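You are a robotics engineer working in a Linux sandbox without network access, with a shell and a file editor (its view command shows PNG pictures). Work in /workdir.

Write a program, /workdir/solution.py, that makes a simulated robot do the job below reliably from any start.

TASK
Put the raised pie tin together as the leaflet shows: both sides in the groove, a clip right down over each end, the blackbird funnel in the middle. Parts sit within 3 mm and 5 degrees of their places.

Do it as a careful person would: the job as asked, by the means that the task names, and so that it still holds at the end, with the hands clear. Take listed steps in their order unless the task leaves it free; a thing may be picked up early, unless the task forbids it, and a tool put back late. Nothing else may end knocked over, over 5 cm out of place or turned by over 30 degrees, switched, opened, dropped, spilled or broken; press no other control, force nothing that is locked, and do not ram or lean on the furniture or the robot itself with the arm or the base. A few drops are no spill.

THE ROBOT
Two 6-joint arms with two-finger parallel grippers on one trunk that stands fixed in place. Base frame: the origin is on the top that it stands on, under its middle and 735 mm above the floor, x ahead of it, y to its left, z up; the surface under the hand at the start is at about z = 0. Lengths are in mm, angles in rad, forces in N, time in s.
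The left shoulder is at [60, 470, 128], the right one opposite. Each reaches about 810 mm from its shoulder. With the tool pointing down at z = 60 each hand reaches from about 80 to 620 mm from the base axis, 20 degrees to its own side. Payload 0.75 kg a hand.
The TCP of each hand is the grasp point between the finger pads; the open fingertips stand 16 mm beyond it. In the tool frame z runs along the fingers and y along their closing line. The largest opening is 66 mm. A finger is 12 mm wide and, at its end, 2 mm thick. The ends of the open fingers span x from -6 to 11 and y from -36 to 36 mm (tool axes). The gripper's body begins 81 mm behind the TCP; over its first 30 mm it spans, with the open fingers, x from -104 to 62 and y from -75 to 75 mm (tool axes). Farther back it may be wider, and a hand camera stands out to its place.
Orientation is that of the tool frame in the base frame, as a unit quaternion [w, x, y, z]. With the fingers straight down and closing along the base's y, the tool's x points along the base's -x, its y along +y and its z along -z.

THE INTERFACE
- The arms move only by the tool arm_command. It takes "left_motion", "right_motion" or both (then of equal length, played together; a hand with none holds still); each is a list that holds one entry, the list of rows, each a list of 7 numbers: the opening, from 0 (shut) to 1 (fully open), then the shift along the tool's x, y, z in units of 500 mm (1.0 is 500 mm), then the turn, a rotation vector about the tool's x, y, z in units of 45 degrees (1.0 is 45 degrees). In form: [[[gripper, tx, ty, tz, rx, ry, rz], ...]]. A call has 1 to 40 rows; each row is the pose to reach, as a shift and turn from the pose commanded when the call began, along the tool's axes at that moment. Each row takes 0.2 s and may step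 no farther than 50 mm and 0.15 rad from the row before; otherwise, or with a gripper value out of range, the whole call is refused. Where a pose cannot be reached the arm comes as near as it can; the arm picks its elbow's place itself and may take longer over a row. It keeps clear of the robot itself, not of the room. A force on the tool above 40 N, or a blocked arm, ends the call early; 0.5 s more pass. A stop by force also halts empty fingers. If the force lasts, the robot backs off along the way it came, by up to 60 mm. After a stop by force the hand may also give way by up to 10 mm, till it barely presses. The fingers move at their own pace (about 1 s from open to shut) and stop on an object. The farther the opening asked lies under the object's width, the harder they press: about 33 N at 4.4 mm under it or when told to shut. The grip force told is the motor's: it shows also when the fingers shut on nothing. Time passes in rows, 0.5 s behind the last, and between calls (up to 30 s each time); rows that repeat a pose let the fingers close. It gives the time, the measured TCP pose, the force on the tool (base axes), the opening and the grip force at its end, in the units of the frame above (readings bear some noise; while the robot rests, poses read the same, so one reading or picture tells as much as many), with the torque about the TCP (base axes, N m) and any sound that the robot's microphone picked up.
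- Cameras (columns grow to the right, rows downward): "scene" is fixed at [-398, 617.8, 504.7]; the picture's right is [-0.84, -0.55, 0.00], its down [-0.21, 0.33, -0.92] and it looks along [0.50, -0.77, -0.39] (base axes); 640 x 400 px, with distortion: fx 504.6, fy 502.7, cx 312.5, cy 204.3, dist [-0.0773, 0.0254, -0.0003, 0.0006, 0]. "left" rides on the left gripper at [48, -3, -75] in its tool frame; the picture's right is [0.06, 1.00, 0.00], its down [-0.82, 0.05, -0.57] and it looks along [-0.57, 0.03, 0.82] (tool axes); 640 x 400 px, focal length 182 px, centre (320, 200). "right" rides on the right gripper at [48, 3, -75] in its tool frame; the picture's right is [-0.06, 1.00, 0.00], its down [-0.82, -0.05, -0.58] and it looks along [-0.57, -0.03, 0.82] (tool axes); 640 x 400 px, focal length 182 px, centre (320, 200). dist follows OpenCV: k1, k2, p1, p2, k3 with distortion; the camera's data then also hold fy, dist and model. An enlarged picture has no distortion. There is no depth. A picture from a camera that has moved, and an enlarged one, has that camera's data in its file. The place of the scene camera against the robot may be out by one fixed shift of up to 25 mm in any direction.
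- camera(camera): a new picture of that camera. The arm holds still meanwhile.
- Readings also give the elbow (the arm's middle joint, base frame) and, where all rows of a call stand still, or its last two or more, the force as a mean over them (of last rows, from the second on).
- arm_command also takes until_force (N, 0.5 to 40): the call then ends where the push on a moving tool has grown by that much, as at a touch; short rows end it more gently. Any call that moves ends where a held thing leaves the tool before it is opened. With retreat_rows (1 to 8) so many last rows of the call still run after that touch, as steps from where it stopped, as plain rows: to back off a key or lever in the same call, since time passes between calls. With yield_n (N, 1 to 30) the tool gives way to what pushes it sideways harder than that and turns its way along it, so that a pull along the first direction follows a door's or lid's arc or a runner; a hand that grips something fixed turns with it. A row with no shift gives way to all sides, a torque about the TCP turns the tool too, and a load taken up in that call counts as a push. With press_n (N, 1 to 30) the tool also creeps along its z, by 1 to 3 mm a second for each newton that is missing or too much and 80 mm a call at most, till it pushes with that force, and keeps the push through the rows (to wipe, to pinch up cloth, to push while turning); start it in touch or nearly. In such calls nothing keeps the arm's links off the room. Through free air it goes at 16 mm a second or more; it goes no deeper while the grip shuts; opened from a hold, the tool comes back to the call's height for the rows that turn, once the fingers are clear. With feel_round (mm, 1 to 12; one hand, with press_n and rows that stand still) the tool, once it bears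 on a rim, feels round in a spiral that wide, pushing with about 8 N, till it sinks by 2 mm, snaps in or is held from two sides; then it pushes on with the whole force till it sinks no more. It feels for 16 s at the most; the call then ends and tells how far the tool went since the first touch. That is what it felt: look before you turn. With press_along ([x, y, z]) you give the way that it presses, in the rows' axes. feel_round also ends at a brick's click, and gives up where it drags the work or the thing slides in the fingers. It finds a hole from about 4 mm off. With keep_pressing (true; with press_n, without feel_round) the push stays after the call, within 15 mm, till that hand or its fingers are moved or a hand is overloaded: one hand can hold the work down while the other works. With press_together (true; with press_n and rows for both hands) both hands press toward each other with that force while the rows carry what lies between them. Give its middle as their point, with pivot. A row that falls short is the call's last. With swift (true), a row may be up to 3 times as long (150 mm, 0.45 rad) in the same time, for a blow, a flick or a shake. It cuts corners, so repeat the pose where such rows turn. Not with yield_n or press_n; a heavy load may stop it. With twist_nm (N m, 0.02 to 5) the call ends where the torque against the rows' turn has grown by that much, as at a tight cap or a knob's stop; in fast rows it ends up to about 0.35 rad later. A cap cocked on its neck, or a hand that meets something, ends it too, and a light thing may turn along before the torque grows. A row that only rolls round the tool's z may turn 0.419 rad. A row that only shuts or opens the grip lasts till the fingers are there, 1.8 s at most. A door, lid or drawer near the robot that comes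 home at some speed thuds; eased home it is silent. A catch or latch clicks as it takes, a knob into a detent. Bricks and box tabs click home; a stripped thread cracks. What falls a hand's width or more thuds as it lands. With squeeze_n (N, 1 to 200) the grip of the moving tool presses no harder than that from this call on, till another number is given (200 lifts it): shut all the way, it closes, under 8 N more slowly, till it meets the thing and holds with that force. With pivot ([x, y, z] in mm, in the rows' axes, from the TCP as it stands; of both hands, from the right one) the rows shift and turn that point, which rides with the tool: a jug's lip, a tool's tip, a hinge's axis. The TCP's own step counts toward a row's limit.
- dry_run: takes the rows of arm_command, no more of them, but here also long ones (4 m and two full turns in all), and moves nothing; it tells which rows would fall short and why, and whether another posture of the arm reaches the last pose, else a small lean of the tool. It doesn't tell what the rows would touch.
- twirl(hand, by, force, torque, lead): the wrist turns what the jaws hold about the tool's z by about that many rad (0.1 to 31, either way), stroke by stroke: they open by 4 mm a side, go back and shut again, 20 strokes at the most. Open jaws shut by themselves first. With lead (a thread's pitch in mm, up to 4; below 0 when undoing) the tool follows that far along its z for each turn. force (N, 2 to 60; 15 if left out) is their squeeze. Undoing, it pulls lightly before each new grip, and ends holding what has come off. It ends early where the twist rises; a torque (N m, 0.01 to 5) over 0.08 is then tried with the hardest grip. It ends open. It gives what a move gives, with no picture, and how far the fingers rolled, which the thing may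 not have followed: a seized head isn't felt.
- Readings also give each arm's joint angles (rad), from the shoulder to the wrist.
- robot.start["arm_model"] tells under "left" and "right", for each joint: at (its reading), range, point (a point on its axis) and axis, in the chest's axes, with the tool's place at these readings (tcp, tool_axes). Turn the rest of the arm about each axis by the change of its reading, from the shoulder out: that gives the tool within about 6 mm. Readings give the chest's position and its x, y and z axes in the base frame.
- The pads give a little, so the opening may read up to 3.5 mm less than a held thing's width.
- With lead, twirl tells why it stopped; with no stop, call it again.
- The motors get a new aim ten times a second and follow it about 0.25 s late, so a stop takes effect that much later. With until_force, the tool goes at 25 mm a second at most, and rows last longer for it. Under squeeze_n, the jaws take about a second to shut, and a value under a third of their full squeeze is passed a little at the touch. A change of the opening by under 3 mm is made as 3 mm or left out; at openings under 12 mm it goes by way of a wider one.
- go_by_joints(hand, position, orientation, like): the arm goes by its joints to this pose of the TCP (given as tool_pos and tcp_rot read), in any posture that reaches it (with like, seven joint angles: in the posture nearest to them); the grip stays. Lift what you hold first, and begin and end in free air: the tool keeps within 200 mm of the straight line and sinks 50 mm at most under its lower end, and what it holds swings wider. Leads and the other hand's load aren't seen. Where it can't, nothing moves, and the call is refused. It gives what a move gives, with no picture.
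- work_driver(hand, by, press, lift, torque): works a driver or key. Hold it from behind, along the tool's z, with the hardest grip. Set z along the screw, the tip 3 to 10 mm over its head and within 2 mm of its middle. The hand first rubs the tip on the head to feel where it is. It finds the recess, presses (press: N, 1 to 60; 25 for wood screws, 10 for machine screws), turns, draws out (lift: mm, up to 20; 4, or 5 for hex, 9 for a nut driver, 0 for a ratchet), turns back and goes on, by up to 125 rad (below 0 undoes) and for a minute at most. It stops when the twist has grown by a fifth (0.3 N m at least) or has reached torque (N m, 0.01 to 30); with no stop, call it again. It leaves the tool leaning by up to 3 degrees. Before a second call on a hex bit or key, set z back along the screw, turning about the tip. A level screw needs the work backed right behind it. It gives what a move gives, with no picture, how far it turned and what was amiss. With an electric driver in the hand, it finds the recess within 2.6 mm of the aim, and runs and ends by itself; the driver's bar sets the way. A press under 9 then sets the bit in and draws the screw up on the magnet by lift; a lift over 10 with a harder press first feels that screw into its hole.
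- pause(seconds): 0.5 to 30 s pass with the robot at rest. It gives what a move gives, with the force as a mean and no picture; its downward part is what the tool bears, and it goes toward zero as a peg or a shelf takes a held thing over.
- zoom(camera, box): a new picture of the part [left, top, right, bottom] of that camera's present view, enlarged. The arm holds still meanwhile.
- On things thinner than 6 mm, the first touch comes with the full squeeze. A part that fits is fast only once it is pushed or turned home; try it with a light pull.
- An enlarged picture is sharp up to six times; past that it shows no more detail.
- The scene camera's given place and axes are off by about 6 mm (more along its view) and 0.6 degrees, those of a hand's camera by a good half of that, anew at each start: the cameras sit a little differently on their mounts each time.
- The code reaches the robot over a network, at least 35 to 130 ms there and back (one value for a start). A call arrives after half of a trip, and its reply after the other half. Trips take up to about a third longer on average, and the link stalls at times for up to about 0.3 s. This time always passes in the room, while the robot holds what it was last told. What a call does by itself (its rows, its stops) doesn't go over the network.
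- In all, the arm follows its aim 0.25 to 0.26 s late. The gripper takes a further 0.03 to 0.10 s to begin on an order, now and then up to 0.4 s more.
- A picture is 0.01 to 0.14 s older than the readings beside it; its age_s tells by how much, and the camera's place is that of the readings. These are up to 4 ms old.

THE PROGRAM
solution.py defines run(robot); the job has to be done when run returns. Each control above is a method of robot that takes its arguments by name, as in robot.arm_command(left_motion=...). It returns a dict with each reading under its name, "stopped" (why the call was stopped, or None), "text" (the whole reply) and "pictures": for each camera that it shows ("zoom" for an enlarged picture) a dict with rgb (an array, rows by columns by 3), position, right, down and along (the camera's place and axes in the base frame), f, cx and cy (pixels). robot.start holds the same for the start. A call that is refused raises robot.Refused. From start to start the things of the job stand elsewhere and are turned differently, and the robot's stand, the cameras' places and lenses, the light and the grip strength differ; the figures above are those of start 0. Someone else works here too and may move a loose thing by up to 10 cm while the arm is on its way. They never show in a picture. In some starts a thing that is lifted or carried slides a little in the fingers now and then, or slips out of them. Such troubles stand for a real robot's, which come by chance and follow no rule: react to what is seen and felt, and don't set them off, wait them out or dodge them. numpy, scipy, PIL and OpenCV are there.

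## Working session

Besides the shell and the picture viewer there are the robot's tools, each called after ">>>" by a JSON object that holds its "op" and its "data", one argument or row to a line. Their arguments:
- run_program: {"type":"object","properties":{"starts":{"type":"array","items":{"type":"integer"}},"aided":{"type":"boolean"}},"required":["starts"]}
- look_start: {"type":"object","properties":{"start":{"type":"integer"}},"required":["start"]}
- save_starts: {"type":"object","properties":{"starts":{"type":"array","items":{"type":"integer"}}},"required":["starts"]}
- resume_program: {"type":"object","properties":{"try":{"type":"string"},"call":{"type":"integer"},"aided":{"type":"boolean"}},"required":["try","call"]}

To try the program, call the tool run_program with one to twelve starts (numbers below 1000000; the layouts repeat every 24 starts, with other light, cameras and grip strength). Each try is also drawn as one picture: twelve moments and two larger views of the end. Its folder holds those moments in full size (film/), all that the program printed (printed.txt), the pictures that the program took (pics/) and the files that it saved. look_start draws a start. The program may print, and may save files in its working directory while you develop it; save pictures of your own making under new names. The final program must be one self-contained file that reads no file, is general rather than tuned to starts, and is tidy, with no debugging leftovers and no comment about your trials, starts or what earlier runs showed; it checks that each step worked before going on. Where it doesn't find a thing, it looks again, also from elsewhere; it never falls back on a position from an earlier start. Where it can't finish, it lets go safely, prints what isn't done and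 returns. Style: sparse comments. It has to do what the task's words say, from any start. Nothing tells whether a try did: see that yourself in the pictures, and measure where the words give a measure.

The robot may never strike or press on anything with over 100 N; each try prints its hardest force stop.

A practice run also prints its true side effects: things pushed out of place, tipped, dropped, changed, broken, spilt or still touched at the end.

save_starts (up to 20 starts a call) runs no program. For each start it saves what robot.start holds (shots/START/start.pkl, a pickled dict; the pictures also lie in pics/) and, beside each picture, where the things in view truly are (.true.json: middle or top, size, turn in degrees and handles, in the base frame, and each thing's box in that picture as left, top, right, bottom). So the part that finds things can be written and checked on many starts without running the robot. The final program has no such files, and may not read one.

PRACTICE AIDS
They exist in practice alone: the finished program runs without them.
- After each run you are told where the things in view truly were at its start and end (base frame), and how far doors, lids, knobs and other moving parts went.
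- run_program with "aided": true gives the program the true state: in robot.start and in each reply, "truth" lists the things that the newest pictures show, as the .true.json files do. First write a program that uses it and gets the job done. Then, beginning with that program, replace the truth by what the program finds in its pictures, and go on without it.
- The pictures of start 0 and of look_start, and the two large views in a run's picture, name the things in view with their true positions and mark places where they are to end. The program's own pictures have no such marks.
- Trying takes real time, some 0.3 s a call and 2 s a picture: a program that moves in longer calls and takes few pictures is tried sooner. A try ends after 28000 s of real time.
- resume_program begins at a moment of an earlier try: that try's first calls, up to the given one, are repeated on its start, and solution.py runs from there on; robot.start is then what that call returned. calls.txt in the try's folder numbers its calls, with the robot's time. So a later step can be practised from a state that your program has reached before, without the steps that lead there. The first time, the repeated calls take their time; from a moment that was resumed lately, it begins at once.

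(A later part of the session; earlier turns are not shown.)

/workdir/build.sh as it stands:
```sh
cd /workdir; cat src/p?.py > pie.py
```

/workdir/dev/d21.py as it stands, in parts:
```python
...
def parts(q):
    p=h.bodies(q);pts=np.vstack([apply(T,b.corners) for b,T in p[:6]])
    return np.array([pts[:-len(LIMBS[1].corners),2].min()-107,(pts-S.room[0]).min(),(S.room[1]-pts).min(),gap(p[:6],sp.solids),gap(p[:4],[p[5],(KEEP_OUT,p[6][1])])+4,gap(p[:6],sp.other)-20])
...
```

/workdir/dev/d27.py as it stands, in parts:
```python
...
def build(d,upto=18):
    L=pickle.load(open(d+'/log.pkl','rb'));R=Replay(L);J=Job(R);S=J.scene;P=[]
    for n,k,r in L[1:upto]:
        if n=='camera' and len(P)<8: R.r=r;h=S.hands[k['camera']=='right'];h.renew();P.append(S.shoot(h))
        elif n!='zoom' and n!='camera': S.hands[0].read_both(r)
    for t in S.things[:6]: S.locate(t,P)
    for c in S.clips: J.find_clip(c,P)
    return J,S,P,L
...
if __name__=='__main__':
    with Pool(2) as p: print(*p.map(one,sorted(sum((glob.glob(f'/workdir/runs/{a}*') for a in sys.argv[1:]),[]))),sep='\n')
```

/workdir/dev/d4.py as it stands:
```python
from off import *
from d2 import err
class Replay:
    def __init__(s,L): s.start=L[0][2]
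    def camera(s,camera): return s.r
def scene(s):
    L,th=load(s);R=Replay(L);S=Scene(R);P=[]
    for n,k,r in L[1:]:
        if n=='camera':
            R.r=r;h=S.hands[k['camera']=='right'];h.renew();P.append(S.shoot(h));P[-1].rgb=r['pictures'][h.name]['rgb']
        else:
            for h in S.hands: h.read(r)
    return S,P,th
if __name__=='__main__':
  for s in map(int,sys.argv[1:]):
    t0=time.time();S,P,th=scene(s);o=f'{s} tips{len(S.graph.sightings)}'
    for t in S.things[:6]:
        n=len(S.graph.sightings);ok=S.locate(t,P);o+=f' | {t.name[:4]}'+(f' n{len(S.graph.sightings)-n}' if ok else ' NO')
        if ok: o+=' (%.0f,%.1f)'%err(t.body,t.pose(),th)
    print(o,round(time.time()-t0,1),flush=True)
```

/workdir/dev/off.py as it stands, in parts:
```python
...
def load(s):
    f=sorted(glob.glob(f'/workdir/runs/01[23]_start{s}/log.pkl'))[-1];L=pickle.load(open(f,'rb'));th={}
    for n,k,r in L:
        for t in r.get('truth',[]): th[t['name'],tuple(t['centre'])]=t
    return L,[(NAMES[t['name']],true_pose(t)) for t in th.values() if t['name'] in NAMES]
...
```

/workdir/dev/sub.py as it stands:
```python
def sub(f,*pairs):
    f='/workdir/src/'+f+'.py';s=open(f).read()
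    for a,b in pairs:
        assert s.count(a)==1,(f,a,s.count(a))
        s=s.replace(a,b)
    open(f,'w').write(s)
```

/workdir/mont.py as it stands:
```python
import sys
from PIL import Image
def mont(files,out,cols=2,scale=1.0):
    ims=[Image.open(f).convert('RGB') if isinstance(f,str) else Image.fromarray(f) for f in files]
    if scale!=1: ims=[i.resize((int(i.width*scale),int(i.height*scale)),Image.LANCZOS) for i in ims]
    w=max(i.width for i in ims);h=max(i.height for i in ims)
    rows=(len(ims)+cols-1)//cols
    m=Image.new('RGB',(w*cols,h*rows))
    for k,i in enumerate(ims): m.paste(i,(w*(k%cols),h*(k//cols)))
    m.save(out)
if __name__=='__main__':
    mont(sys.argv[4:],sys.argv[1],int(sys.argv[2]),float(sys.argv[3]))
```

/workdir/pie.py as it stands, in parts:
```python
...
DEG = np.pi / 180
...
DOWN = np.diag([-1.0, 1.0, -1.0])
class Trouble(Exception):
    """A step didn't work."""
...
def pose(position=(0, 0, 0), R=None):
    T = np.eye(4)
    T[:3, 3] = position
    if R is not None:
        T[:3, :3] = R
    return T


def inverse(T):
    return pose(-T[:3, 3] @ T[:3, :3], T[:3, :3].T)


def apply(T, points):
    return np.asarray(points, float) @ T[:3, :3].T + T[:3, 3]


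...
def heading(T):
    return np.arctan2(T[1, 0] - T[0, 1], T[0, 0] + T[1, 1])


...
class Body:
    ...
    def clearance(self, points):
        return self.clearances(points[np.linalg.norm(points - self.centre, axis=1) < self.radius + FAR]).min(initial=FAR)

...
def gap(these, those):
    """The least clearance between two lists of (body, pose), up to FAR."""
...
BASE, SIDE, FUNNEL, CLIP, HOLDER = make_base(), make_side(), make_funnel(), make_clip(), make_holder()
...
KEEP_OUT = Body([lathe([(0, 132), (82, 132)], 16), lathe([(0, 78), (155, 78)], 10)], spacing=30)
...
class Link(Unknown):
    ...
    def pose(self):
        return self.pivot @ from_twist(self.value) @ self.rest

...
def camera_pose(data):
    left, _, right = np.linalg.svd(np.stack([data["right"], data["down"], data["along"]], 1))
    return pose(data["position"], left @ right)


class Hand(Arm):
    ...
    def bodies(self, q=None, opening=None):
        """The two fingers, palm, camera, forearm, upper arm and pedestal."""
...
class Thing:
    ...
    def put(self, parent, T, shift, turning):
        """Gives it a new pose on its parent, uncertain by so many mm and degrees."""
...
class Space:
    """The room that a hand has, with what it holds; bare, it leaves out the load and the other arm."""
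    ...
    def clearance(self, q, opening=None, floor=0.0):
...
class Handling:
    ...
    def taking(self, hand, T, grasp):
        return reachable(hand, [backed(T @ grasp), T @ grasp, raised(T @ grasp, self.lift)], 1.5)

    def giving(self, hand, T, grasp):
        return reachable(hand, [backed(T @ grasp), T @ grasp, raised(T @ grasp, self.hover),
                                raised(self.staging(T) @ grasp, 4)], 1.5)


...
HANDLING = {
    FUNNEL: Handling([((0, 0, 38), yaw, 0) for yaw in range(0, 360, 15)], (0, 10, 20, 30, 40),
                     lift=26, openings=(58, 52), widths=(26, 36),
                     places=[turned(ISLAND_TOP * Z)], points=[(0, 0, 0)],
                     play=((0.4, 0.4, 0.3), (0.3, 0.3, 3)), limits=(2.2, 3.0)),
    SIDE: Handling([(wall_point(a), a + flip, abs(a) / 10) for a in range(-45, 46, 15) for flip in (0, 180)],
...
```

```bash
cd /workdir/dev; cat > d29.py <<'EOF'
from d27 import *
J,S,P,L=build(sorted(glob.glob('/workdir/runs/'+sys.argv[1]))[-1]);S.room[:,1]=-720,600
for t,pl in zip(S.things[2:4],HANDLING[SIDE].places): t.put(S.base,pl[0],1,1)
c=min(S.clips,key=lambda c:c.pose()[1,3]);H=HANDLING[CLIP];h=S.hands[1];sp=Space(S,h,[c],bare=True);print(c.pose()[:3,3])
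for g,cost in H.grasps:
    T=c.pose()@g;t=H.taking(h,c.pose(),g);a=round(heading(g@pose(R=DOWN))/DEG);l=round(np.arcsin(g[2,0])/DEG)
    if t:
        B=h.bodies(t[1],32);print(a,l,np.degrees(t[1]).round(),[round(sp.clearance(q,o)-m) for q,o,m in zip(t,(66,32,32),(5,0,0))],'keep',round(gap(B[:4],[(KEEP_OUT,B[6][1])])+4),'arm',round(gap(B[:4],[B[5]])+4),'sol',round(gap(B[:6],sp.solids)),[[bool(H.giving(h,S.base.pose()@T,g)) for T in p] for p in H.places])
EOF
python d29.py 028_start308 | sed 's/True/1/g;s/False/0/g'
```

```text
[  54.64 -325.55   16.48]
0 -42 [  23.  -60.  169.   41.   77. -101.] [-14, -28, -27] keep -28 arm 0 sol 13 [[1, 0], [1, 0]]
0 -36 [ 41. -61. 166.  35.  68. -83.] [-38, -26, 14] keep -26 arm 10 sol 13 [[1, 1], [1, 0]]
0 -30 [ 57. -59. 164.  26.  61. -65.] [-33, -21, -11] keep -21 arm 17 sol 13 [[1, 1], [1, 0]]
0 -24 [ 69. -55. 161.  17.  58. -50.] [0, -16, -24] keep -13 arm 26 sol 13 [[1, 1], [1, 0]]
0 -16 [ 80. -49. 157.   8.  59. -35.] [-28, -5, -15] keep -5 arm 35 sol 13 [[1, 1], [1, 0]]
0 -8 [ 88. -42. 153.   2.  62. -25.] [-6, 4, 7] keep 4 arm 51 sol 13 [[1, 1], [1, 0]]
0 0 [ 92. -35. 150.  -2.  66. -19.] [25, 5, 30] keep 5 arm 54 sol 13 [[1, 1], [0, 0]]
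0 8 [ 96. -28. 146.  -5.  70. -15.] [25, 5, 30] keep 5 arm 54 sol 13 [[1, 1], [0, 1]]
0 16 [ 98. -21. 142.  -7.  75. -11.] [25, 5, 30] keep 5 arm 54 sol 13 [[1, 1], [0, 1]]
0 24 [100. -15. 139.  -8.  79.  -9.] [25, 5, 30] keep 5 arm 54 sol 13 [[1, 1], [0, 1]]
0 30 [101. -10. 137.  -9.  83.  -8.] [25, 4, 30] keep 4 arm 54 sol 13 [[1, 1], [0, 1]]
0 36 [102.  -5. 134.  -9.  86.  -7.] [25, 3, 30] keep 3 arm 54 sol 13 [[0, 1], [0, 1]]
0 42 [102.  -0. 132. -10.  90.  -6.] [25, 2, 30] keep 2 arm 54 sol 13 [[0, 1], [0, 1]]
0 48 [103.   4. 130. -10.  93.  -5.] [18, 2, 30] keep 2 arm 54 sol 12 [[0, 1], [0, 1]]
180 -16 [ 98. -23. 143.  -7.  75. 168.] [25, 5, 30] keep 5 arm 54 sol 13 [[1, 1], [0, 1]]
180 -8 [ 95. -30. 147.  -5.  71. 165.] [25, 5, 30] keep 5 arm 52 sol 13 [[1, 1], [0, 1]]
180 0 [ 92. -36. 150.  -2.  66. 160.] [22, 5, 26] keep 5 arm 47 sol 13 [[1, 1], [0, 0]]
180 8 [ 86. -43. 154.   2.  63. 154.] [-11, 3, 2] keep 3 arm 31 sol 13 [[1, 1], [1, 0]]
180 16 [ 79. -50. 158.   8.  60. 143.] [-29, -8, -18] keep -2 arm 14 sol 13 [[1, 1], [1, 0]]
180 24 [ 66. -56. 162.  18.  60. 127.] [7, -21, -23] keep -21 arm -3 sol 13 [[1, 1], [1, 0]]
180 30 [ 53. -59. 164.  27.  63. 111.] [-40, -36, -3] keep -36 arm -3 sol 13 [[1, 1], [1, 0]]
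180 36 [ 36. -61. 167.  35.  70.  93.] [-34, -44, 0] keep -44 arm -4 sol 13 [[1, 0], [1, 0]]
90 -48 [  57.   -5.  140.   22.   88. -155.] [25, -3, 30] keep -3 arm 54 sol 8 [[1, 1], [1, 0]]
90 -42 [  59.  -10.  141.   21.   85. -152.] [25, -2, 30] keep -2 arm 54 sol 8 [[1, 1], [1, 0]]
90 -36 [  62.  -14.  143.   19.   83. -149.] [25, -2, 30] keep -2 arm 54 sol 8 [[1, 1], [1, 0]]
90 -30 [  65.  -19.  144.   17.   80. -145.] [25, -1, 30] keep -1 arm 54 sol 8 [[1, 1], [1, 0]]
90 -24 [  69.  -23.  145.   15.   77. -140.] [25, -2, 30] keep -2 arm 54 sol 8 [[1, 1], [1, 0]]
90 -16 [  75.  -29.  147.   11.   73. -131.] [20, -3, 30] keep -3 arm 54 sol 8 [[1, 1], [1, 0]]
90 -8 [  83.  -33.  148.    5.   69. -121.] [19, -4, 30] keep -4 arm 47 sol 8 [[1, 1], [0, 0]]
90 0 [  93.  -36.  150.   -2.   67. -108.] [14, -4, 27] keep -4 arm 43 sol 8 [[1, 1], [0, 0]]
90 8 [105. -38. 151. -11.  66. -93.] [10, -4, 21] keep -4 arm 39 sol 8 [[1, 1], [0, 0]]
90 16 [116. -38. 152. -20.  68. -78.] [7, -3, 27] keep -3 arm 40 sol 8 [[1, 1], [0, 1]]
90 24 [127. -35. 153. -27.  70. -63.] [4, -7, 26] keep -7 arm 36 sol 8 [[1, 1], [0, 1]]
90 30 [135. -32. 153. -32.  73. -54.] [5, -8, 25] keep -8 arm 35 sol 8 [[1, 1], [0, 1]]
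90 36 [141. -28. 154. -35.  76. -46.] [5, -8, 24] keep -8 arm 33 sol 8 [[1, 1], [0, 1]]
90 42 [146. -23. 154. -38.  78. -38.] [7, -8, 19] keep -8 arm 32 sol 8 [[1, 1], [0, 1]]
90 48 [150. -18. 154. -40.  81. -32.] [-4, -8, 15] keep -8 arm 32 sol 8 [[1, 1], [0, 1]]
-90 -48 [149. -20. 154. -40.  81. 147.] [5, -8, 14] keep -8 arm 32 sol 8 [[1, 1], [0, 1]]
-90 -42 [145. -25. 154. -38.  79. 140.] [4, -10, 18] keep -10 arm 32 sol 8 [[1, 1], [0, 1]]
-90 -36 [139. -29. 154. -36.  76. 132.] [4, -7, 20] keep -7 arm 34 sol 8 [[1, 1], [0, 1]]
-90 -30 [133. -33. 153. -32.  73. 124.] [4, -9, 24] keep -9 arm 35 sol 8 [[1, 1], [0, 1]]
-90 -24 [125. -36. 153. -28.  70. 114.] [3, -6, 26] keep -6 arm 37 sol 8 [[1, 1], [0, 1]]
-90 -16 [114. -38. 152. -20.  67. 100.] [5, -3, 26] keep -3 arm 39 sol 8 [[1, 1], [0, 1]]
-90 -8 [102. -38. 151. -11.  66.  84.] [9, -4, 20] keep -4 arm 44 sol 8 [[1, 1], [0, 0]]
-90 0 [ 91. -36. 149.  -2.  67.  70.] [14, -4, 30] keep -4 arm 54 sol 8 [[1, 1], [0, 0]]
-90 8 [ 81. -32. 148.   5.  69.  57.] [18, -4, 30] keep -4 arm 54 sol 8 [[1, 1], [0, 0]]
-90 16 [ 73. -28. 146.  11.  72.  47.] [22, -3, 30] keep -3 arm 54 sol 8 [[1, 1], [1, 0]]
-90 24 [ 67. -22. 145.  15.  76.  39.] [25, -1, 30] keep -1 arm 54 sol 8 [[1, 1], [1, 0]]
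-90 30 [ 64. -18. 144.  17.  79.  34.] [25, -1, 30] keep -1 arm 54 sol 8 [[1, 1], [1, 0]]
-90 36 [ 61. -13. 142.  19.  82.  30.] [25, -2, 30] keep -2 arm 54 sol 8 [[1, 1], [1, 0]]
-90 42 [ 58.  -8. 141.  20.  85.  27.] [25, -2, 30] keep -2 arm 54 sol 8 [[1, 1], [1, 0]]
-90 48 [ 56.  -4. 140.  22.  88.  24.] [25, -3, 30] keep -3 arm 54 sol 8 [[1, 1], [1, 0]]
```

```bash
cd /workdir/dev; python - <<'EOF'
from sub import sub
sub('p7',('self.hand, self.rng, self.room = hand, scene.rng, scene.room','self.hand, self.rng, self.room, self.leeway = hand, scene.rng, scene.room, scene.leeway'),
('(KEEP_OUT, parts[6][1])]) + 4, gap(parts[:6], self.other) - 20)','(KEEP_OUT, parts[6][1])]) + self.leeway,\n                   gap(parts[:6], self.other) - 20)'))
sub('p6',('''        self.room, self.beak_known = np.array([[-200, -600, 0], [590, 600, 1000.0]]), False
''','''        self.room, self.leeway, self.beak_known = np.array([[-200, -600, 0], [590, 600, 1000.0]]), 4, False
'''))
sub('p8',('''        raise Trouble(f"no hand can move the {thing.name}")
''','''        scene.leeway += 3  # the robot guards its own pedestal, so the next plan may pass closer to it
        raise Trouble(f"no hand can move the {thing.name}")
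'''))
EOF
sh ../build.sh; cat > lc.py <<'EOF'
"""crops of lying clips in the surveys after a drop"""
from off import *
ims=[]
for run in sys.argv[1:]:
    d=glob.glob(f'/workdir/runs/{run}')[0];L=pickle.load(open(d+'/log.pkl','rb'));row=[]
    k0=[int(l.split()[0]) for l in open(d+'/trace.txt') if 'TROUBLE' in l and('drop' in l or 'slipped' in l)][0];e0=None
    for n,k,r in L[k0:k0+20]:
        if n=='camera':
            for e in r['truth']:
                if e['name']=='copper clip' and e['tilt']>20:
                    e0=e;p=list(r['pictures'].values())[0];c=apply(inverse(camera_pose(p)),e['centre']);u=c[:2]/c[2]*p['f']+[p['cx'],p['cy']]
                    im=cv2.getRectSubPix(p['rgb'],(90,90),tuple(u));row.append(cv2.resize(im,(225,225),interpolation=cv2.INTER_CUBIC))
    print(run,e0 and {k:e0[k] for k in('centre','yaw','tilt','size')},len(row));row=(row+[np.zeros((225,225,3),np.uint8)]*6)[:6];ims.append(np.hstack(row))
cv2.imwrite('/tmp/m.png',np.vstack(ims)[...,::-1])
EOF
python lc.py 029_start402 026_start208 026_start209 026_start210
```

```text
029_start402 {'centre': [55.0, -237.0, 17.0], 'yaw': 96.0, 'tilt': 90, 'size': [9.0, 16.0, 68.0]} 9
026_start208 None 0
026_start209 {'centre': [184.0, -55.0, 5.0], 'yaw': 105.0, 'tilt': 90, 'size': [9.0, 16.0, 68.0]} 9
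026_start210 {'centre': [209.0, -129.0, 7.0], 'yaw': 109.0, 'tilt': 93, 'size': [9.0, 16.0, 68.0]} 8
```

```bash
cd /workdir && ls && ls dev && wc -l src/*.py && cat final.sh build.sh && cat solution.py | head
```

```text
__pycache__
build.sh
dev
final.sh
lay.py
mont.py
pics
pie.py
runs
shots
solution.py
src
src019
src021
src022
src024
src027
start0
__pycache__
a1.py
a10.py
a2.py
a3.py
a4.py
a5.py
a6.py
a7.py
a8.py
a9.py
b1.py
b2.py
b3.py
b4.py
b5.py
c1.py
c2.py
c3.py
c4.py
cal.pkl
chi.py
cr.py
cs.py
d0.py
d1.py
d10.py
d10b.py
d11.py
d12.py
d13.py
d2.py
d20.py
d21.py
d22.py
d23.py
d24.py
d25.py
d26.py
d27.py
d28.py
d29.py
d3.py
d4.py
d5.py
d6.py
d7.py
d8.py
d9.py
devrun.py
dn.py
e1.py
e2.py
er.py
ev.py
ev2.py
exp_drop.py
explib.py
fl.py
fs.py
fun10.pkl
fun11.pkl
fun12.pkl
fun13.pkl
fun14.pkl
fun15.pkl
fun17.pkl
fun18.pkl
fun20.pkl
fun23.pkl
fun7.pkl
fun8.pkl
held.pkl
heldfits.pkl
jl.py
kin.py
lc.py
ld.py
lf.py
mv.py
off.py
pie019.py
plan.json
raw.py
replay.py
rm.py
rooms.pkl
rp.py
sb.py
sc.py
sf.py
so.py
solution_027.py
st.py
stub.py
sub.py
sum.sh
sz.py
tc.py
tr.sh
tr2.sh
v17.pkl
vis0.py
wrap.py
x1.py
x2.py
  266 src/p1.py
  217 src/p2.py
  189 src/p3.py
  201 src/p4.py
  117 src/p5.py
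  140 src/p6.py
  304 src/p7.py
  513 src/p8.py
 1947 total
cd /workdir; sh build.sh; python - <<'PY'
import re
s=open('pie.py').read()
s=s.replace('def report(*words):\n    pass\n\n\n','')
s=re.sub(r'^ *report\(.*\n','',s,flags=re.M)
s,n=re.subn(r'    def offset\(self.*?\n\n','',s,flags=re.S);assert n==1
assert 'report' not in s
compile(s,'solution.py','exec')
open('solution.py','w').write(s)
print(len(s.splitlines()),'lines, longest',max(map(len,s.splitlines())))
PY
cd /workdir; cat src/p?.py > pie.py
import sys;sys.path[:0]=['/workdir/dev']
from devrun import run
```

```bash
cd /workdir && cat src/p8.py
```

```text
# ---------------------------------------------------------------- the job

SURVEY = [((280, 260, 275), 0, -4), ((220, 110, 265), 80, -4), ((240, 260, 275), 0, 14), ((185, 290, 265), 10, 31)]
STEPS = [(FUNNEL, "the funnel"), (SIDE, "the first side"), (SIDE, "the second side"),
         (CLIP, "the first clip"), (CLIP, "the second clip")]
ALLOWED = 3.0, 5.0


def report(*words):
    pass


def holds(hand, thing):
    least, most = HANDLING[thing.body].widths
    return least < hand.width < most


def near(A, B, shift, turning):
    return distance(A, B) < shift and np.linalg.norm(turn_vector(A[:3, :3].T @ B[:3, :3])) < turning * DEG


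def corners(thing):
    return apply(thing.pose(), thing.body.corners)


class Job:
    def __init__(self, robot):
        self.scene = Scene(robot)
        self.seated, self.tried = {}, []
        self.worker, self.goal, self.misses = None, None, 0

    # -------- moving

    def go(self, hand, path, pace=1.0, **options):
        reason = "no way there" if path is None else hand.follow(path, pace, **options)
        if hand.held and not holds(hand, hand.held):
            raise Trouble(f"the {hand.held.name} slipped out")
        if reason:
            raise Trouble(f"the {hand.name} hand stopped: {reason}")

    def park(self, hand):
        if np.abs(hand.q - home(hand)).max() > 0.1 and not hand.held:
            self.go(hand, Space(self.scene, hand).route(home(hand)))

    def travel(self, hand, T):
        goal = hand.joints(T)
        if goal is None:
            raise Trouble(f"out of the {hand.name} hand's reach")
        self.park(hand.other)
        space, thing = Space(self.scene, hand), hand.held
        path = space.carry(goal) if thing else space.route(goal)
        if not thing or path is None:
            return self.go(hand, path)
        for leg in np.array_split(path, 1 + len(path) // 5):
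            width = hand.width
            self.go(hand, leg, 0.7)
            if abs(hand.width - width) > 1:
                if not self.look(hand, [thing], None)[thing]:
                    self.give_up_on(thing)
                raise Trouble(f"the {thing.name} has slid in the fingers")

    def glide(self, hand, T, pace=0.5, give=2, **options):
        path, other = straight(hand, hand.tool(), T, give), hand.other
        if path and min(gap(hand.bodies(q)[:6], other.bodies()[:6]) for q in path) < 28:
            self.park(other)
        self.go(hand, path, pace, **options)

    def settle(self, hand, T, points, tolerance):
        """Corrects the tool till points that ride with it are where they belong; the joints stick a little."""
        for k in range(10):
            miss = (apply(hand.tool(), points) - apply(T, points)) * [1, 1, 0.6]
            if np.linalg.norm(miss, axis=1).max() < tolerance * (1 + k / 5):
                report('   settle', k, miss.round(1).tolist())
                return
            self.glide(hand, T, 0.3)
        hand.rest()
        raise Trouble(f"the {hand.name} hand doesn't come to its place")

    def press(self, hand, T, push, step):
        """Brings the tool down to T in steps, till its load stands firm; returns the way that is left."""
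        idle, left = min(hand.force[2], 6), np.inf
        middle = apply(hand.held.link.pose(), hand.held.body.centre)
        for _ in range(25 + int(distance(hand.tool(), T) / step)):
            miss = apply(T, middle) - apply(hand.tool(), middle)
            before, left = left, -miss[2]
            there = left < 2 or left < 3.2 and before - left < 0.3
            report('   down', (-miss).round(1), hand.force)
            if left < 0.2 or hand.force[2] - idle > (5 if there else push):
                break
            if hand.nudge([*(0.6 * miss[:2]).clip(-1.5, 1.5), -np.clip(left, 1, step)]):
                break
        left = (apply(hand.tool(), middle) - apply(T, middle))[2]
        hand.rest()
        if not holds(hand, hand.held):
            raise Trouble(f"the {hand.held.name} slipped out")
        return left

    def withdraw(self, hand):
        """Draws a hand out from among the things, with what it holds unless that is seated."""
        thing = hand.held
        if thing in self.seated:
            self.release(hand, self.scene.base, self.seated[thing])
        elif thing and holds(hand, thing):
            rise = HANDLING[thing.body].clear - corners(thing)[:, 2].min()
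            if rise > 2:
                self.glide(hand, raised(hand.tool(), rise), 0.3, 8, free=False)
            return
        elif thing:
            hand.held = None
            thing.lose()
        if distance(backed(hand.tool()), hand.tool()) > 5:
            self.glide(hand, hand.tool() @ pose(-3 * Z), 0.2, 3, free=False)
            self.glide(hand, backed(hand.tool()), 0.4, 15)
        if hand.opening < FULL_OPENING:
            hand.grip(FULL_OPENING)

    # -------- looking

    def survey(self, wander):
        """Pictures from above the table, from viewpoints that are scattered by wander."""
        scene, pictures = self.scene, []
        for views in (SURVEY[:1], SURVEY[1:]):
            for hand in scene.hands:
                for position, yaw, pitch in [] if hand.held else views:
                    x, y, z, turning, leaning = wander * scene.rng.uniform(-1, 1, 5) * [50, 60, 25, 40, 10]
                    goal = stance(hand, np.add(position, [x, y, z]), yaw + turning, pitch + leaning)
                    space = Space(scene, hand)
                    if hand.joints(hand.tool(goal)) is not None and space.clearance(goal) > 15:
                        if (path := space.route(goal, gaps=[TRAVEL_GAP])) is not None:
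                            self.go(hand, path)
                            pictures.append(scene.shoot(hand))
        return pictures

    def search(self):
        """Finds whatever isn't known to be somewhere."""
        scene = self.scene
        for wander in (0, 0.7, 1):
            missing = [thing for thing in scene.things if thing.link is None]
            if not set(missing) - {scene.leaflet}:
                return
            pictures = self.survey(wander)
            for thing in missing:
                if thing.body is not CLIP:
                    scene.locate(thing, pictures)
                elif scene.holder.known() and scene.base.known():
                    self.find_clip(thing, pictures)
            scene.room[0, 1] = min(scene.room[0, 1], room_edge(pictures, -1))
            scene.room[1, 1] = max(scene.room[1, 1], room_edge(pictures, 1))
            report('   searched', scene.room[:, 1], len(pictures), [(t.name, t.known()) for t in missing])
        for thing in scene.things:
            if thing.link is None and thing is not scene.leaflet:
                raise Trouble(f"can't find the {thing.name}")

    def find_clip(self, clip, pictures):
        """Looks for a clip on the free blades of the holder and on the free ends of the tin."""
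        scene = self.scene
        for parent, poses in [*resting_places(scene, clip, []), *((scene.base, poses) for poses in self.free_places(CLIP))]:
            for height, play in ((0, 0.5), (8, 5), (22, 5)):
                clip.put(parent, raised(poses[0], height), (1 + play / 2, 0.5, play), 0.5 + play / 2)
                if scene.confirm(clip, pictures, 0.75 if height else 0):
                    if parent is scene.base:
                        self.seated[clip] = poses[0]
                    return
        clip.lose()

    def look(self, hand, things, focus, earlier=None):
        picture, earlier = self.scene.shoot(hand, focus), [] if earlier is None else earlier
        seen = {thing: self.scene.sight(picture, thing, earlier) for thing in self.scene.things if thing in things}
        earlier.append(picture)
        report('   look', hand.name, round(picture.f), *(f"{t.name}:{s}" for t, s in seen.items()))
        return seen

    def measure(self, hand, origin, thing, points, tolerance):
        """Looks from the hand, then from the other one, till the thing's points are known well enough."""
        scene, helper, used, pictures = self.scene, hand.other, [], []
        verdicts = {t: [] for t in (thing, origin) if isinstance(t, Thing)}
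        things = [thing] + [t.parent for t in verdicts if isinstance(t.parent, Thing)] + list(verdicts)
        if scene.base in things:
            things += [t for t in self.seated if t.body is SIDE]
        things = list(dict.fromkeys(things))
        for k in range(6):
            focus = corners(thing)
            if origin is scene.base:
                around_it = np.linalg.norm((corners(origin) - thing.pose()[:3, 3])[:, :2], axis=1)
                focus = np.vstack([focus, corners(origin)[around_it < (65 if thing.body is CLIP else 200)]])
            if k:
                self.go(helper, plan_view(scene, helper, origin, thing, points, things, focus, used))
                used.append(helper.q)
            seen = self.look(helper if k else hand, things, focus, pictures)
            for t in verdicts:
                verdicts[t].append(seen[t])
            sigma = doubt(scene.graph.predict(origin.chain(), thing.chain())[1], points)
            report('   sigma', round(sigma, 2))
            unseen = [t for t in verdicts if True not in verdicts[t]]
            if not unseen and sigma < tolerance * (1 + k / 3):
                return
            for t in unseen:
                if verdicts[t].count(False) >= (3 if t.parent else 2):
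                    self.give_up_on(t)
        raise Trouble(f"can't make out the {thing.name}")

    def give_up_on(self, thing):
        if thing.parent is self.scene.holder:
            thing.parent.lose()
        if isinstance(thing.parent, Hand):
            thing.loosen(5, 5, np.clip(corners(thing)[:, 2].min(), 0, 30) if thing.body is FUNNEL else 0)
        else:
            thing.lose()
            self.seated.pop(thing, None)
        raise Trouble(f"the {thing.name} isn't where it was")

    # -------- taking

    def free_places(self, body):
        return [poses for poses in HANDLING[body].places if not any(P is Q for P in poses for Q in self.seated.values())]

    def plan(self, things, places):
        """The easiest transfer that leaves one for the other thing too; else one by way of a resting place."""
        scene, base = self.scene, self.scene.base.pose()
        plans = {(thing, k): plan_transfer(scene, thing, thing.pose(), [base @ T for T in poses], self.tried)
                 for thing in things for k, poses in enumerate(places)}

        def cost(key):
            rest = [plan[0] for (thing, k), plan in plans.items() if thing is not key[0] and k != key[1]]
            return 1.1 * plans[key][0] + min(min(rest, default=0), 40)

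        thing, k = min(plans, key=cost, default=(things[0], None))
        if plans and plans[thing, k][1]:
            return thing, *plans[thing, k][1:], (scene.base, places[k])
        for parent, poses in resting_places(scene, thing, [base @ T for poses in places for T in poses]):
            _, hand, grasp = plan_transfer(scene, thing, thing.pose(), [frame(parent) @ T for T in poses], self.tried)
            if hand:
                return thing, hand, grasp, (parent, poses)
        scene.leeway += 3  # the robot guards its own pedestal, so the next plan may pass closer to it
        raise Trouble(f"no hand can move the {thing.name}")

    def approach(self, things, places):
        """Brings a hand over one of the things, till the plan fits what it sees there."""
        scene = self.scene
        for _ in range(4):
            thing, hand, grasp, self.goal = self.plan(things, places)
            report(thing.name, hand.name, grasp[:3, 3].round(), round(np.arcsin(grasp[2, 0]) / DEG), self.goal[0] and self.goal[0].name)
            planned = thing.pose(), scene.base.pose()
            self.tried.append((hand, grasp))
            self.travel(hand, backed(planned[0] @ grasp))
            scene.review(scene.shoot(hand))
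            report('   reviewed')
            if thing.body is FUNNEL and not scene.beak_known:
                scene.face_beak(scene.shoot(hand, corners(thing)))
            if all(near(A, B, 15, 8) for A, B in zip(planned, (thing.pose(), scene.base.pose()))):
                return hand, thing, grasp
            self.tried.pop()
        raise Trouble(f"the {thing.name} doesn't stay in its place")

    def pick(self, things, places):
        hand, thing, grasp = self.approach(things, places)
        handling = HANDLING[thing.body]
        self.measure(hand, hand, thing, grasp[None, :3, 3], 1.2)
        hand.grip(handling.approach)
        self.glide(hand, backed(thing.pose() @ grasp))
        way = distance(hand.tool(), thing.pose() @ grasp)
        for back in np.linspace(way, 6, 2 + int(way / 40))[1:]:
            self.glide(hand, thing.pose() @ grasp @ pose(-back * Z), until_force=25)
            if self.look(hand, [thing], corners(thing))[thing] is False and thing not in self.seated:
                self.give_up_on(thing)
        self.settle(hand, thing.pose() @ grasp, np.zeros((1, 3)), 1.0)
        if not straight(hand, hand.tool(), raised(hand.tool(), handling.lift), 4):
            raise Trouble(f"the {hand.name} hand couldn't lift the {thing.name}")
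        miss = to_twist(inverse(hand.tool()) @ thing.pose() @ grasp)
        hand.grip(0)
        report('   gripped', hand.width, miss.round(2))
        if not holds(hand, thing):
            hand.grip(handling.approach)
            raise Trouble(f"the grip missed the {thing.name}")
        hand.renew()
        hand.held, self.worker, self.misses = thing, hand, 0
        thing.put(hand, from_twist(miss * [1, 0, 1, 0, 1, 0]) @ inverse(grasp), 1.5, 2)
        return hand

    def lift(self, hand):
        thing = hand.held
        self.seated.pop(thing, None)
        self.glide(hand, raised(hand.tool(), HANDLING[thing.body].lift), 0.3, 5, free=False)
        self.look(hand, [thing], corners(thing))
        report('   lifted', hand.width, (thing.link.value / spread(1, 1)).round(1))

    # -------- placing

    def deliver(self, hand, onward=True):
        """Puts the load in its place, or else down where it can be taken anew."""
        scene, thing = self.scene, hand.held
        places = self.free_places(thing.body) if onward else []
        direct = [self.goal] + [(scene.base, poses) for poses in places] if onward and self.misses < 2 else []
        self.misses += 1
        resting = resting_places(scene, thing, [scene.base.pose() @ T for poses in places for T in poses])
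        for parent, poses in itertools.chain(direct, resting):
            place = plan_delivery(scene, hand, parent, poses)
            if place is not None and parent:
                self.insert(hand, parent, place)
                return self.seat(hand, parent, place)
            if place is not None:
                self.travel(hand, self.tool_for(hand, None, place, HANDLING[thing.body].hover))
                return self.set_down(hand)
        raise Trouble(f"there is nowhere to put the {thing.name}")

    def set_down(self, hand):
        """Lowers the load till something bears it and lets go; it has to be found anew."""
        thing = hand.held
        self.press(hand, raised(hand.tool(), -corners(thing)[:, 2].min() - 8), 8, 3)
        hand.grip(HANDLING[thing.body].release)
        hand.held = None
        thing.lose()
        self.withdraw(hand)

    def mouth(self, thing, parent, place):
        """Where a part has to enter: a clip goes by the flanges of the two sides."""
        if thing.body is not CLIP or parent is not self.scene.base:
            return place @ pose(0.3 * Y * (thing.body is SIDE))
        offsets = [inverse(place) @ t.link.pose() @ inverse(P) @ place for t, P in self.seated.items() if t.body is SIDE]
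        return place @ from_twist(np.mean([to_twist(T) for T in offsets], 0) * [0, 1, 0, 0, 0, 0.5])

    def tool_for(self, hand, parent, T, height=0.0):
        return frame(parent) @ raised(T, height) @ inverse(hand.held.link.pose())

    def insert(self, hand, parent, place):
        """Carries the load over its place, lines it up and starts it in."""
        thing, origin = hand.held, parent
        handling, entry, tolerance = HANDLING[thing.body], HANDLING[thing.body].entry, 0.6
        if thing.body is CLIP and parent is self.scene.base:
            origin, tolerance = next(t for t in self.seated if t.body is SIDE), 0.75

        def over(height):
            return self.tool_for(hand, parent, self.mouth(thing, parent, place), height)

        report('   deliver', parent.name, place[:3, 3].round())
        self.travel(hand, self.tool_for(hand, parent, handling.staging(place)))
        thing.loosen(1.0, 1.0)
        self.measure(hand, origin, thing, handling.points, tolerance)
        report('   staged', hand.width, (thing.link.value / spread(1, 1)).round(1))
        if hand.tool()[2, 3] < over(entry + 12)[2, 3]:
            raise Trouble(f"the {thing.name} hangs too low")
        if handling.aside:
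            self.glide(hand, self.tool_for(hand, parent, place @ pose(4 * Y), entry + 12), 0.3)
        self.glide(hand, over(entry + 4), 0.3)
        self.measure(hand, origin, thing, handling.points, tolerance)
        self.settle(hand, over(entry + 3), apply(thing.link.pose(), handling.points), 0.7)
        self.glide(hand, over(entry + 0.5), 0.15, free=False)
        if thing.body is CLIP:
            if self.press(hand, over(entry - 11), 12, 2.5) > 4:
                self.jammed(thing, parent)
            self.press(hand, self.tool_for(hand, parent, place, 24), 14, 4)
            self.shaken(thing, parent)
            self.measure(hand, parent, thing, thing.body.centre[None], 0.5)
            x, y, z = apply(inverse(parent.pose() @ place) @ thing.pose(), np.zeros(3))
            report('   midway', np.round([x, y, z], 1))
            if abs(x) > 5 or abs(y) > 5 or z > entry - 8:
                self.jammed(thing, parent)
            self.glide(hand, self.tool_for(hand, parent, place, min(z, 24) - 6), 0.15, free=False)

    def seat(self, hand, parent, place):
        """Presses the load home and lets go of it."""
        thing = hand.held
        clip = thing.body is CLIP
        if clip and parent is self.scene.base:
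            self.seated[thing] = place
        T = self.tool_for(hand, parent, place, -0.8) if clip else self.tool_for(hand, parent, self.mouth(thing, parent, place))
        left = self.press(hand, T, HANDLING[thing.body].push, 4 if clip else 2)
        report('   pressed', round(left, 1), self.offset(thing, parent, place))
        if left > 3 and not clip:
            self.jammed(thing, parent)
        self.release(hand, parent, place)
        self.withdraw(hand)

    def shaken(self, thing, parent):
        """Allows for what a touch may have moved."""
        parent.loosen(1.5, 1.0)
        for other, place in self.seated.items():
            if other.body is not FUNNEL and other is not thing:
                other.put(self.scene.base, place if other.body is SIDE else other.link.pose(), *HANDLING[other.body].play)
        if isinstance(thing.parent, Hand):
            thing.loosen(0.7, 0.7)

    def jammed(self, thing, parent):
        self.shaken(thing, parent)
        thing.loosen(2, 2)
        raise Trouble(f"the {thing.name} doesn't go in")

    def release(self, hand, parent, place):
        thing, handling = hand.held, HANDLING[hand.held.body]
        T = inverse(parent.pose() @ place) @ thing.pose()
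        x, y, z = apply(T, SLOT_DEPTH * Z) - SLOT_DEPTH * Z
        hand.grip(handling.release)
        hand.held = None
        hand.renew()
        upright = pose((x, y / 2, max(z, 0)), rot_z(heading(T)))
        thing.put(parent, place @ upright if thing.body is CLIP else place, *handling.play)
        if parent is self.scene.base:
            self.seated[thing] = place
        self.shaken(thing, parent)

    def offset(self, thing, parent, place):
        T = inverse(frame(parent) @ place) @ thing.pose()
        return np.r_[apply(T, thing.body.centre) - thing.body.centre, to_twist(T)[3:] / DEG].round(1)

    # -------- checking

    def sits(self, thing, shift, turning):
        middle = pose(thing.body.centre)
        return near(self.seated[thing] @ middle, thing.link.pose() @ middle, shift, turning)

    def inspect(self, thing):
        """Whether a seated part sits well; one that seems not to is measured more closely."""
        points = thing.body.centre + 25 * circle(4)
        for tolerance in (0.8, 0.4):
            if thing.body is FUNNEL:
                self.look(self.worker, [thing], corners(thing))
            self.measure(self.worker, self.scene.base, thing, points, tolerance)
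            report('   result', thing.name, self.offset(thing, self.scene.base, self.seated[thing]))
            if self.sits(thing, *HANDLING[thing.body].limits):
                return True
        return False

    def check(self, thing):
        """Seats a part again till it sits well."""
        for _ in range(2):
            if self.inspect(thing):
                return
            place = self.seated[thing]
            hand = self.pick([thing], [[place]])
            if thing.body is CLIP:
                self.reseat(hand, place)
            else:
                self.lift(hand)
                self.deliver(hand)
                if thing not in self.seated:
                    return
        if not self.inspect(thing) and not self.sits(thing, *ALLOWED):
            raise Trouble(f"the {thing.name} doesn't sit in its place")

    def reseat(self, hand, place):
        base, thing = self.scene.base, hand.held
        self.measure(hand, base, thing, thing.body.centre[None], 0.5)
        height = (inverse(base.pose() @ place) @ thing.pose())[2, 3]
        self.glide(hand, self.tool_for(hand, base, place, max(height, 6)), 0.15, free=False)
        report('   raised', hand.force)
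        self.shaken(thing, base)
        self.measure(hand, base, thing, thing.body.centre[None], 0.5)
        report('   midway', self.offset(thing, base, place), *(self.offset(t, base, P) for t, P in self.seated.items() if t.body is SIDE))
        self.seat(hand, base, place)

    # -------- the steps

    def fit(self, body, count):
        """Goes on with a step till so many parts of this kind are seated and checked."""
        for _ in range(5):
            self.search()
            kind = [thing for thing in self.scene.things if thing.kind is body]
            if sum(thing in self.seated for thing in kind) < count:
                hand = next((hand for hand in self.scene.hands if hand.held), None)
                if hand is None:
                    loose = [t for t in kind if t.body is FALLEN_SIDE] or [t for t in kind if t not in self.seated]
                    hand = self.pick(loose, self.free_places(loose[0].body))
                    self.lift(hand)
                self.deliver(hand)
            if sum(thing in self.seated for thing in kind) >= count:
                newest = list(self.seated)[-1]
                self.check(newest)
                if newest in self.seated:
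                    return self.tried.clear()
        raise Trouble("it doesn't get to its place")

    def check_all(self):
        """The second clip may have shifted the first one."""
        self.check(next(thing for thing in self.seated if thing.body is CLIP))

    def clear_hands(self):
        for hand in self.scene.hands:
            if hand.held and self.misses < 9:
                self.misses += 3
                self.deliver(hand, onward=False)
            elif hand.held:
                self.set_down(hand)
        for hand in self.scene.rng.permutation(self.scene.hands):
            self.park(hand)

    def attempt(self, name, action, *arguments):
        for _ in range(7):
            try:
                for hand in self.scene.hands:
                    self.withdraw(hand)
                action(*arguments)
                return True
            except (Trouble, self.scene.robot.Refused) as trouble:
                report('TROUBLE', trouble)
                print(f"{name}: {trouble}")
        return False

    def assemble(self):
        for k, (body, name) in enumerate(STEPS):
            if not self.attempt(name, self.fit, body, sum(b is body for b, _ in STEPS[:k + 1])):
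                print("Not done:", ", ".join(name for _, name in STEPS[k:]))
                break
        else:
            if not self.attempt("the whole tin", self.check_all) or len(self.seated) < len(STEPS):
                print("Not done: a part doesn't sit in its place")
        if not self.attempt("clearing the hands", self.clear_hands):
            print("Not done: the hands aren't clear")


def run(robot):
    Job(robot).assemble()
```

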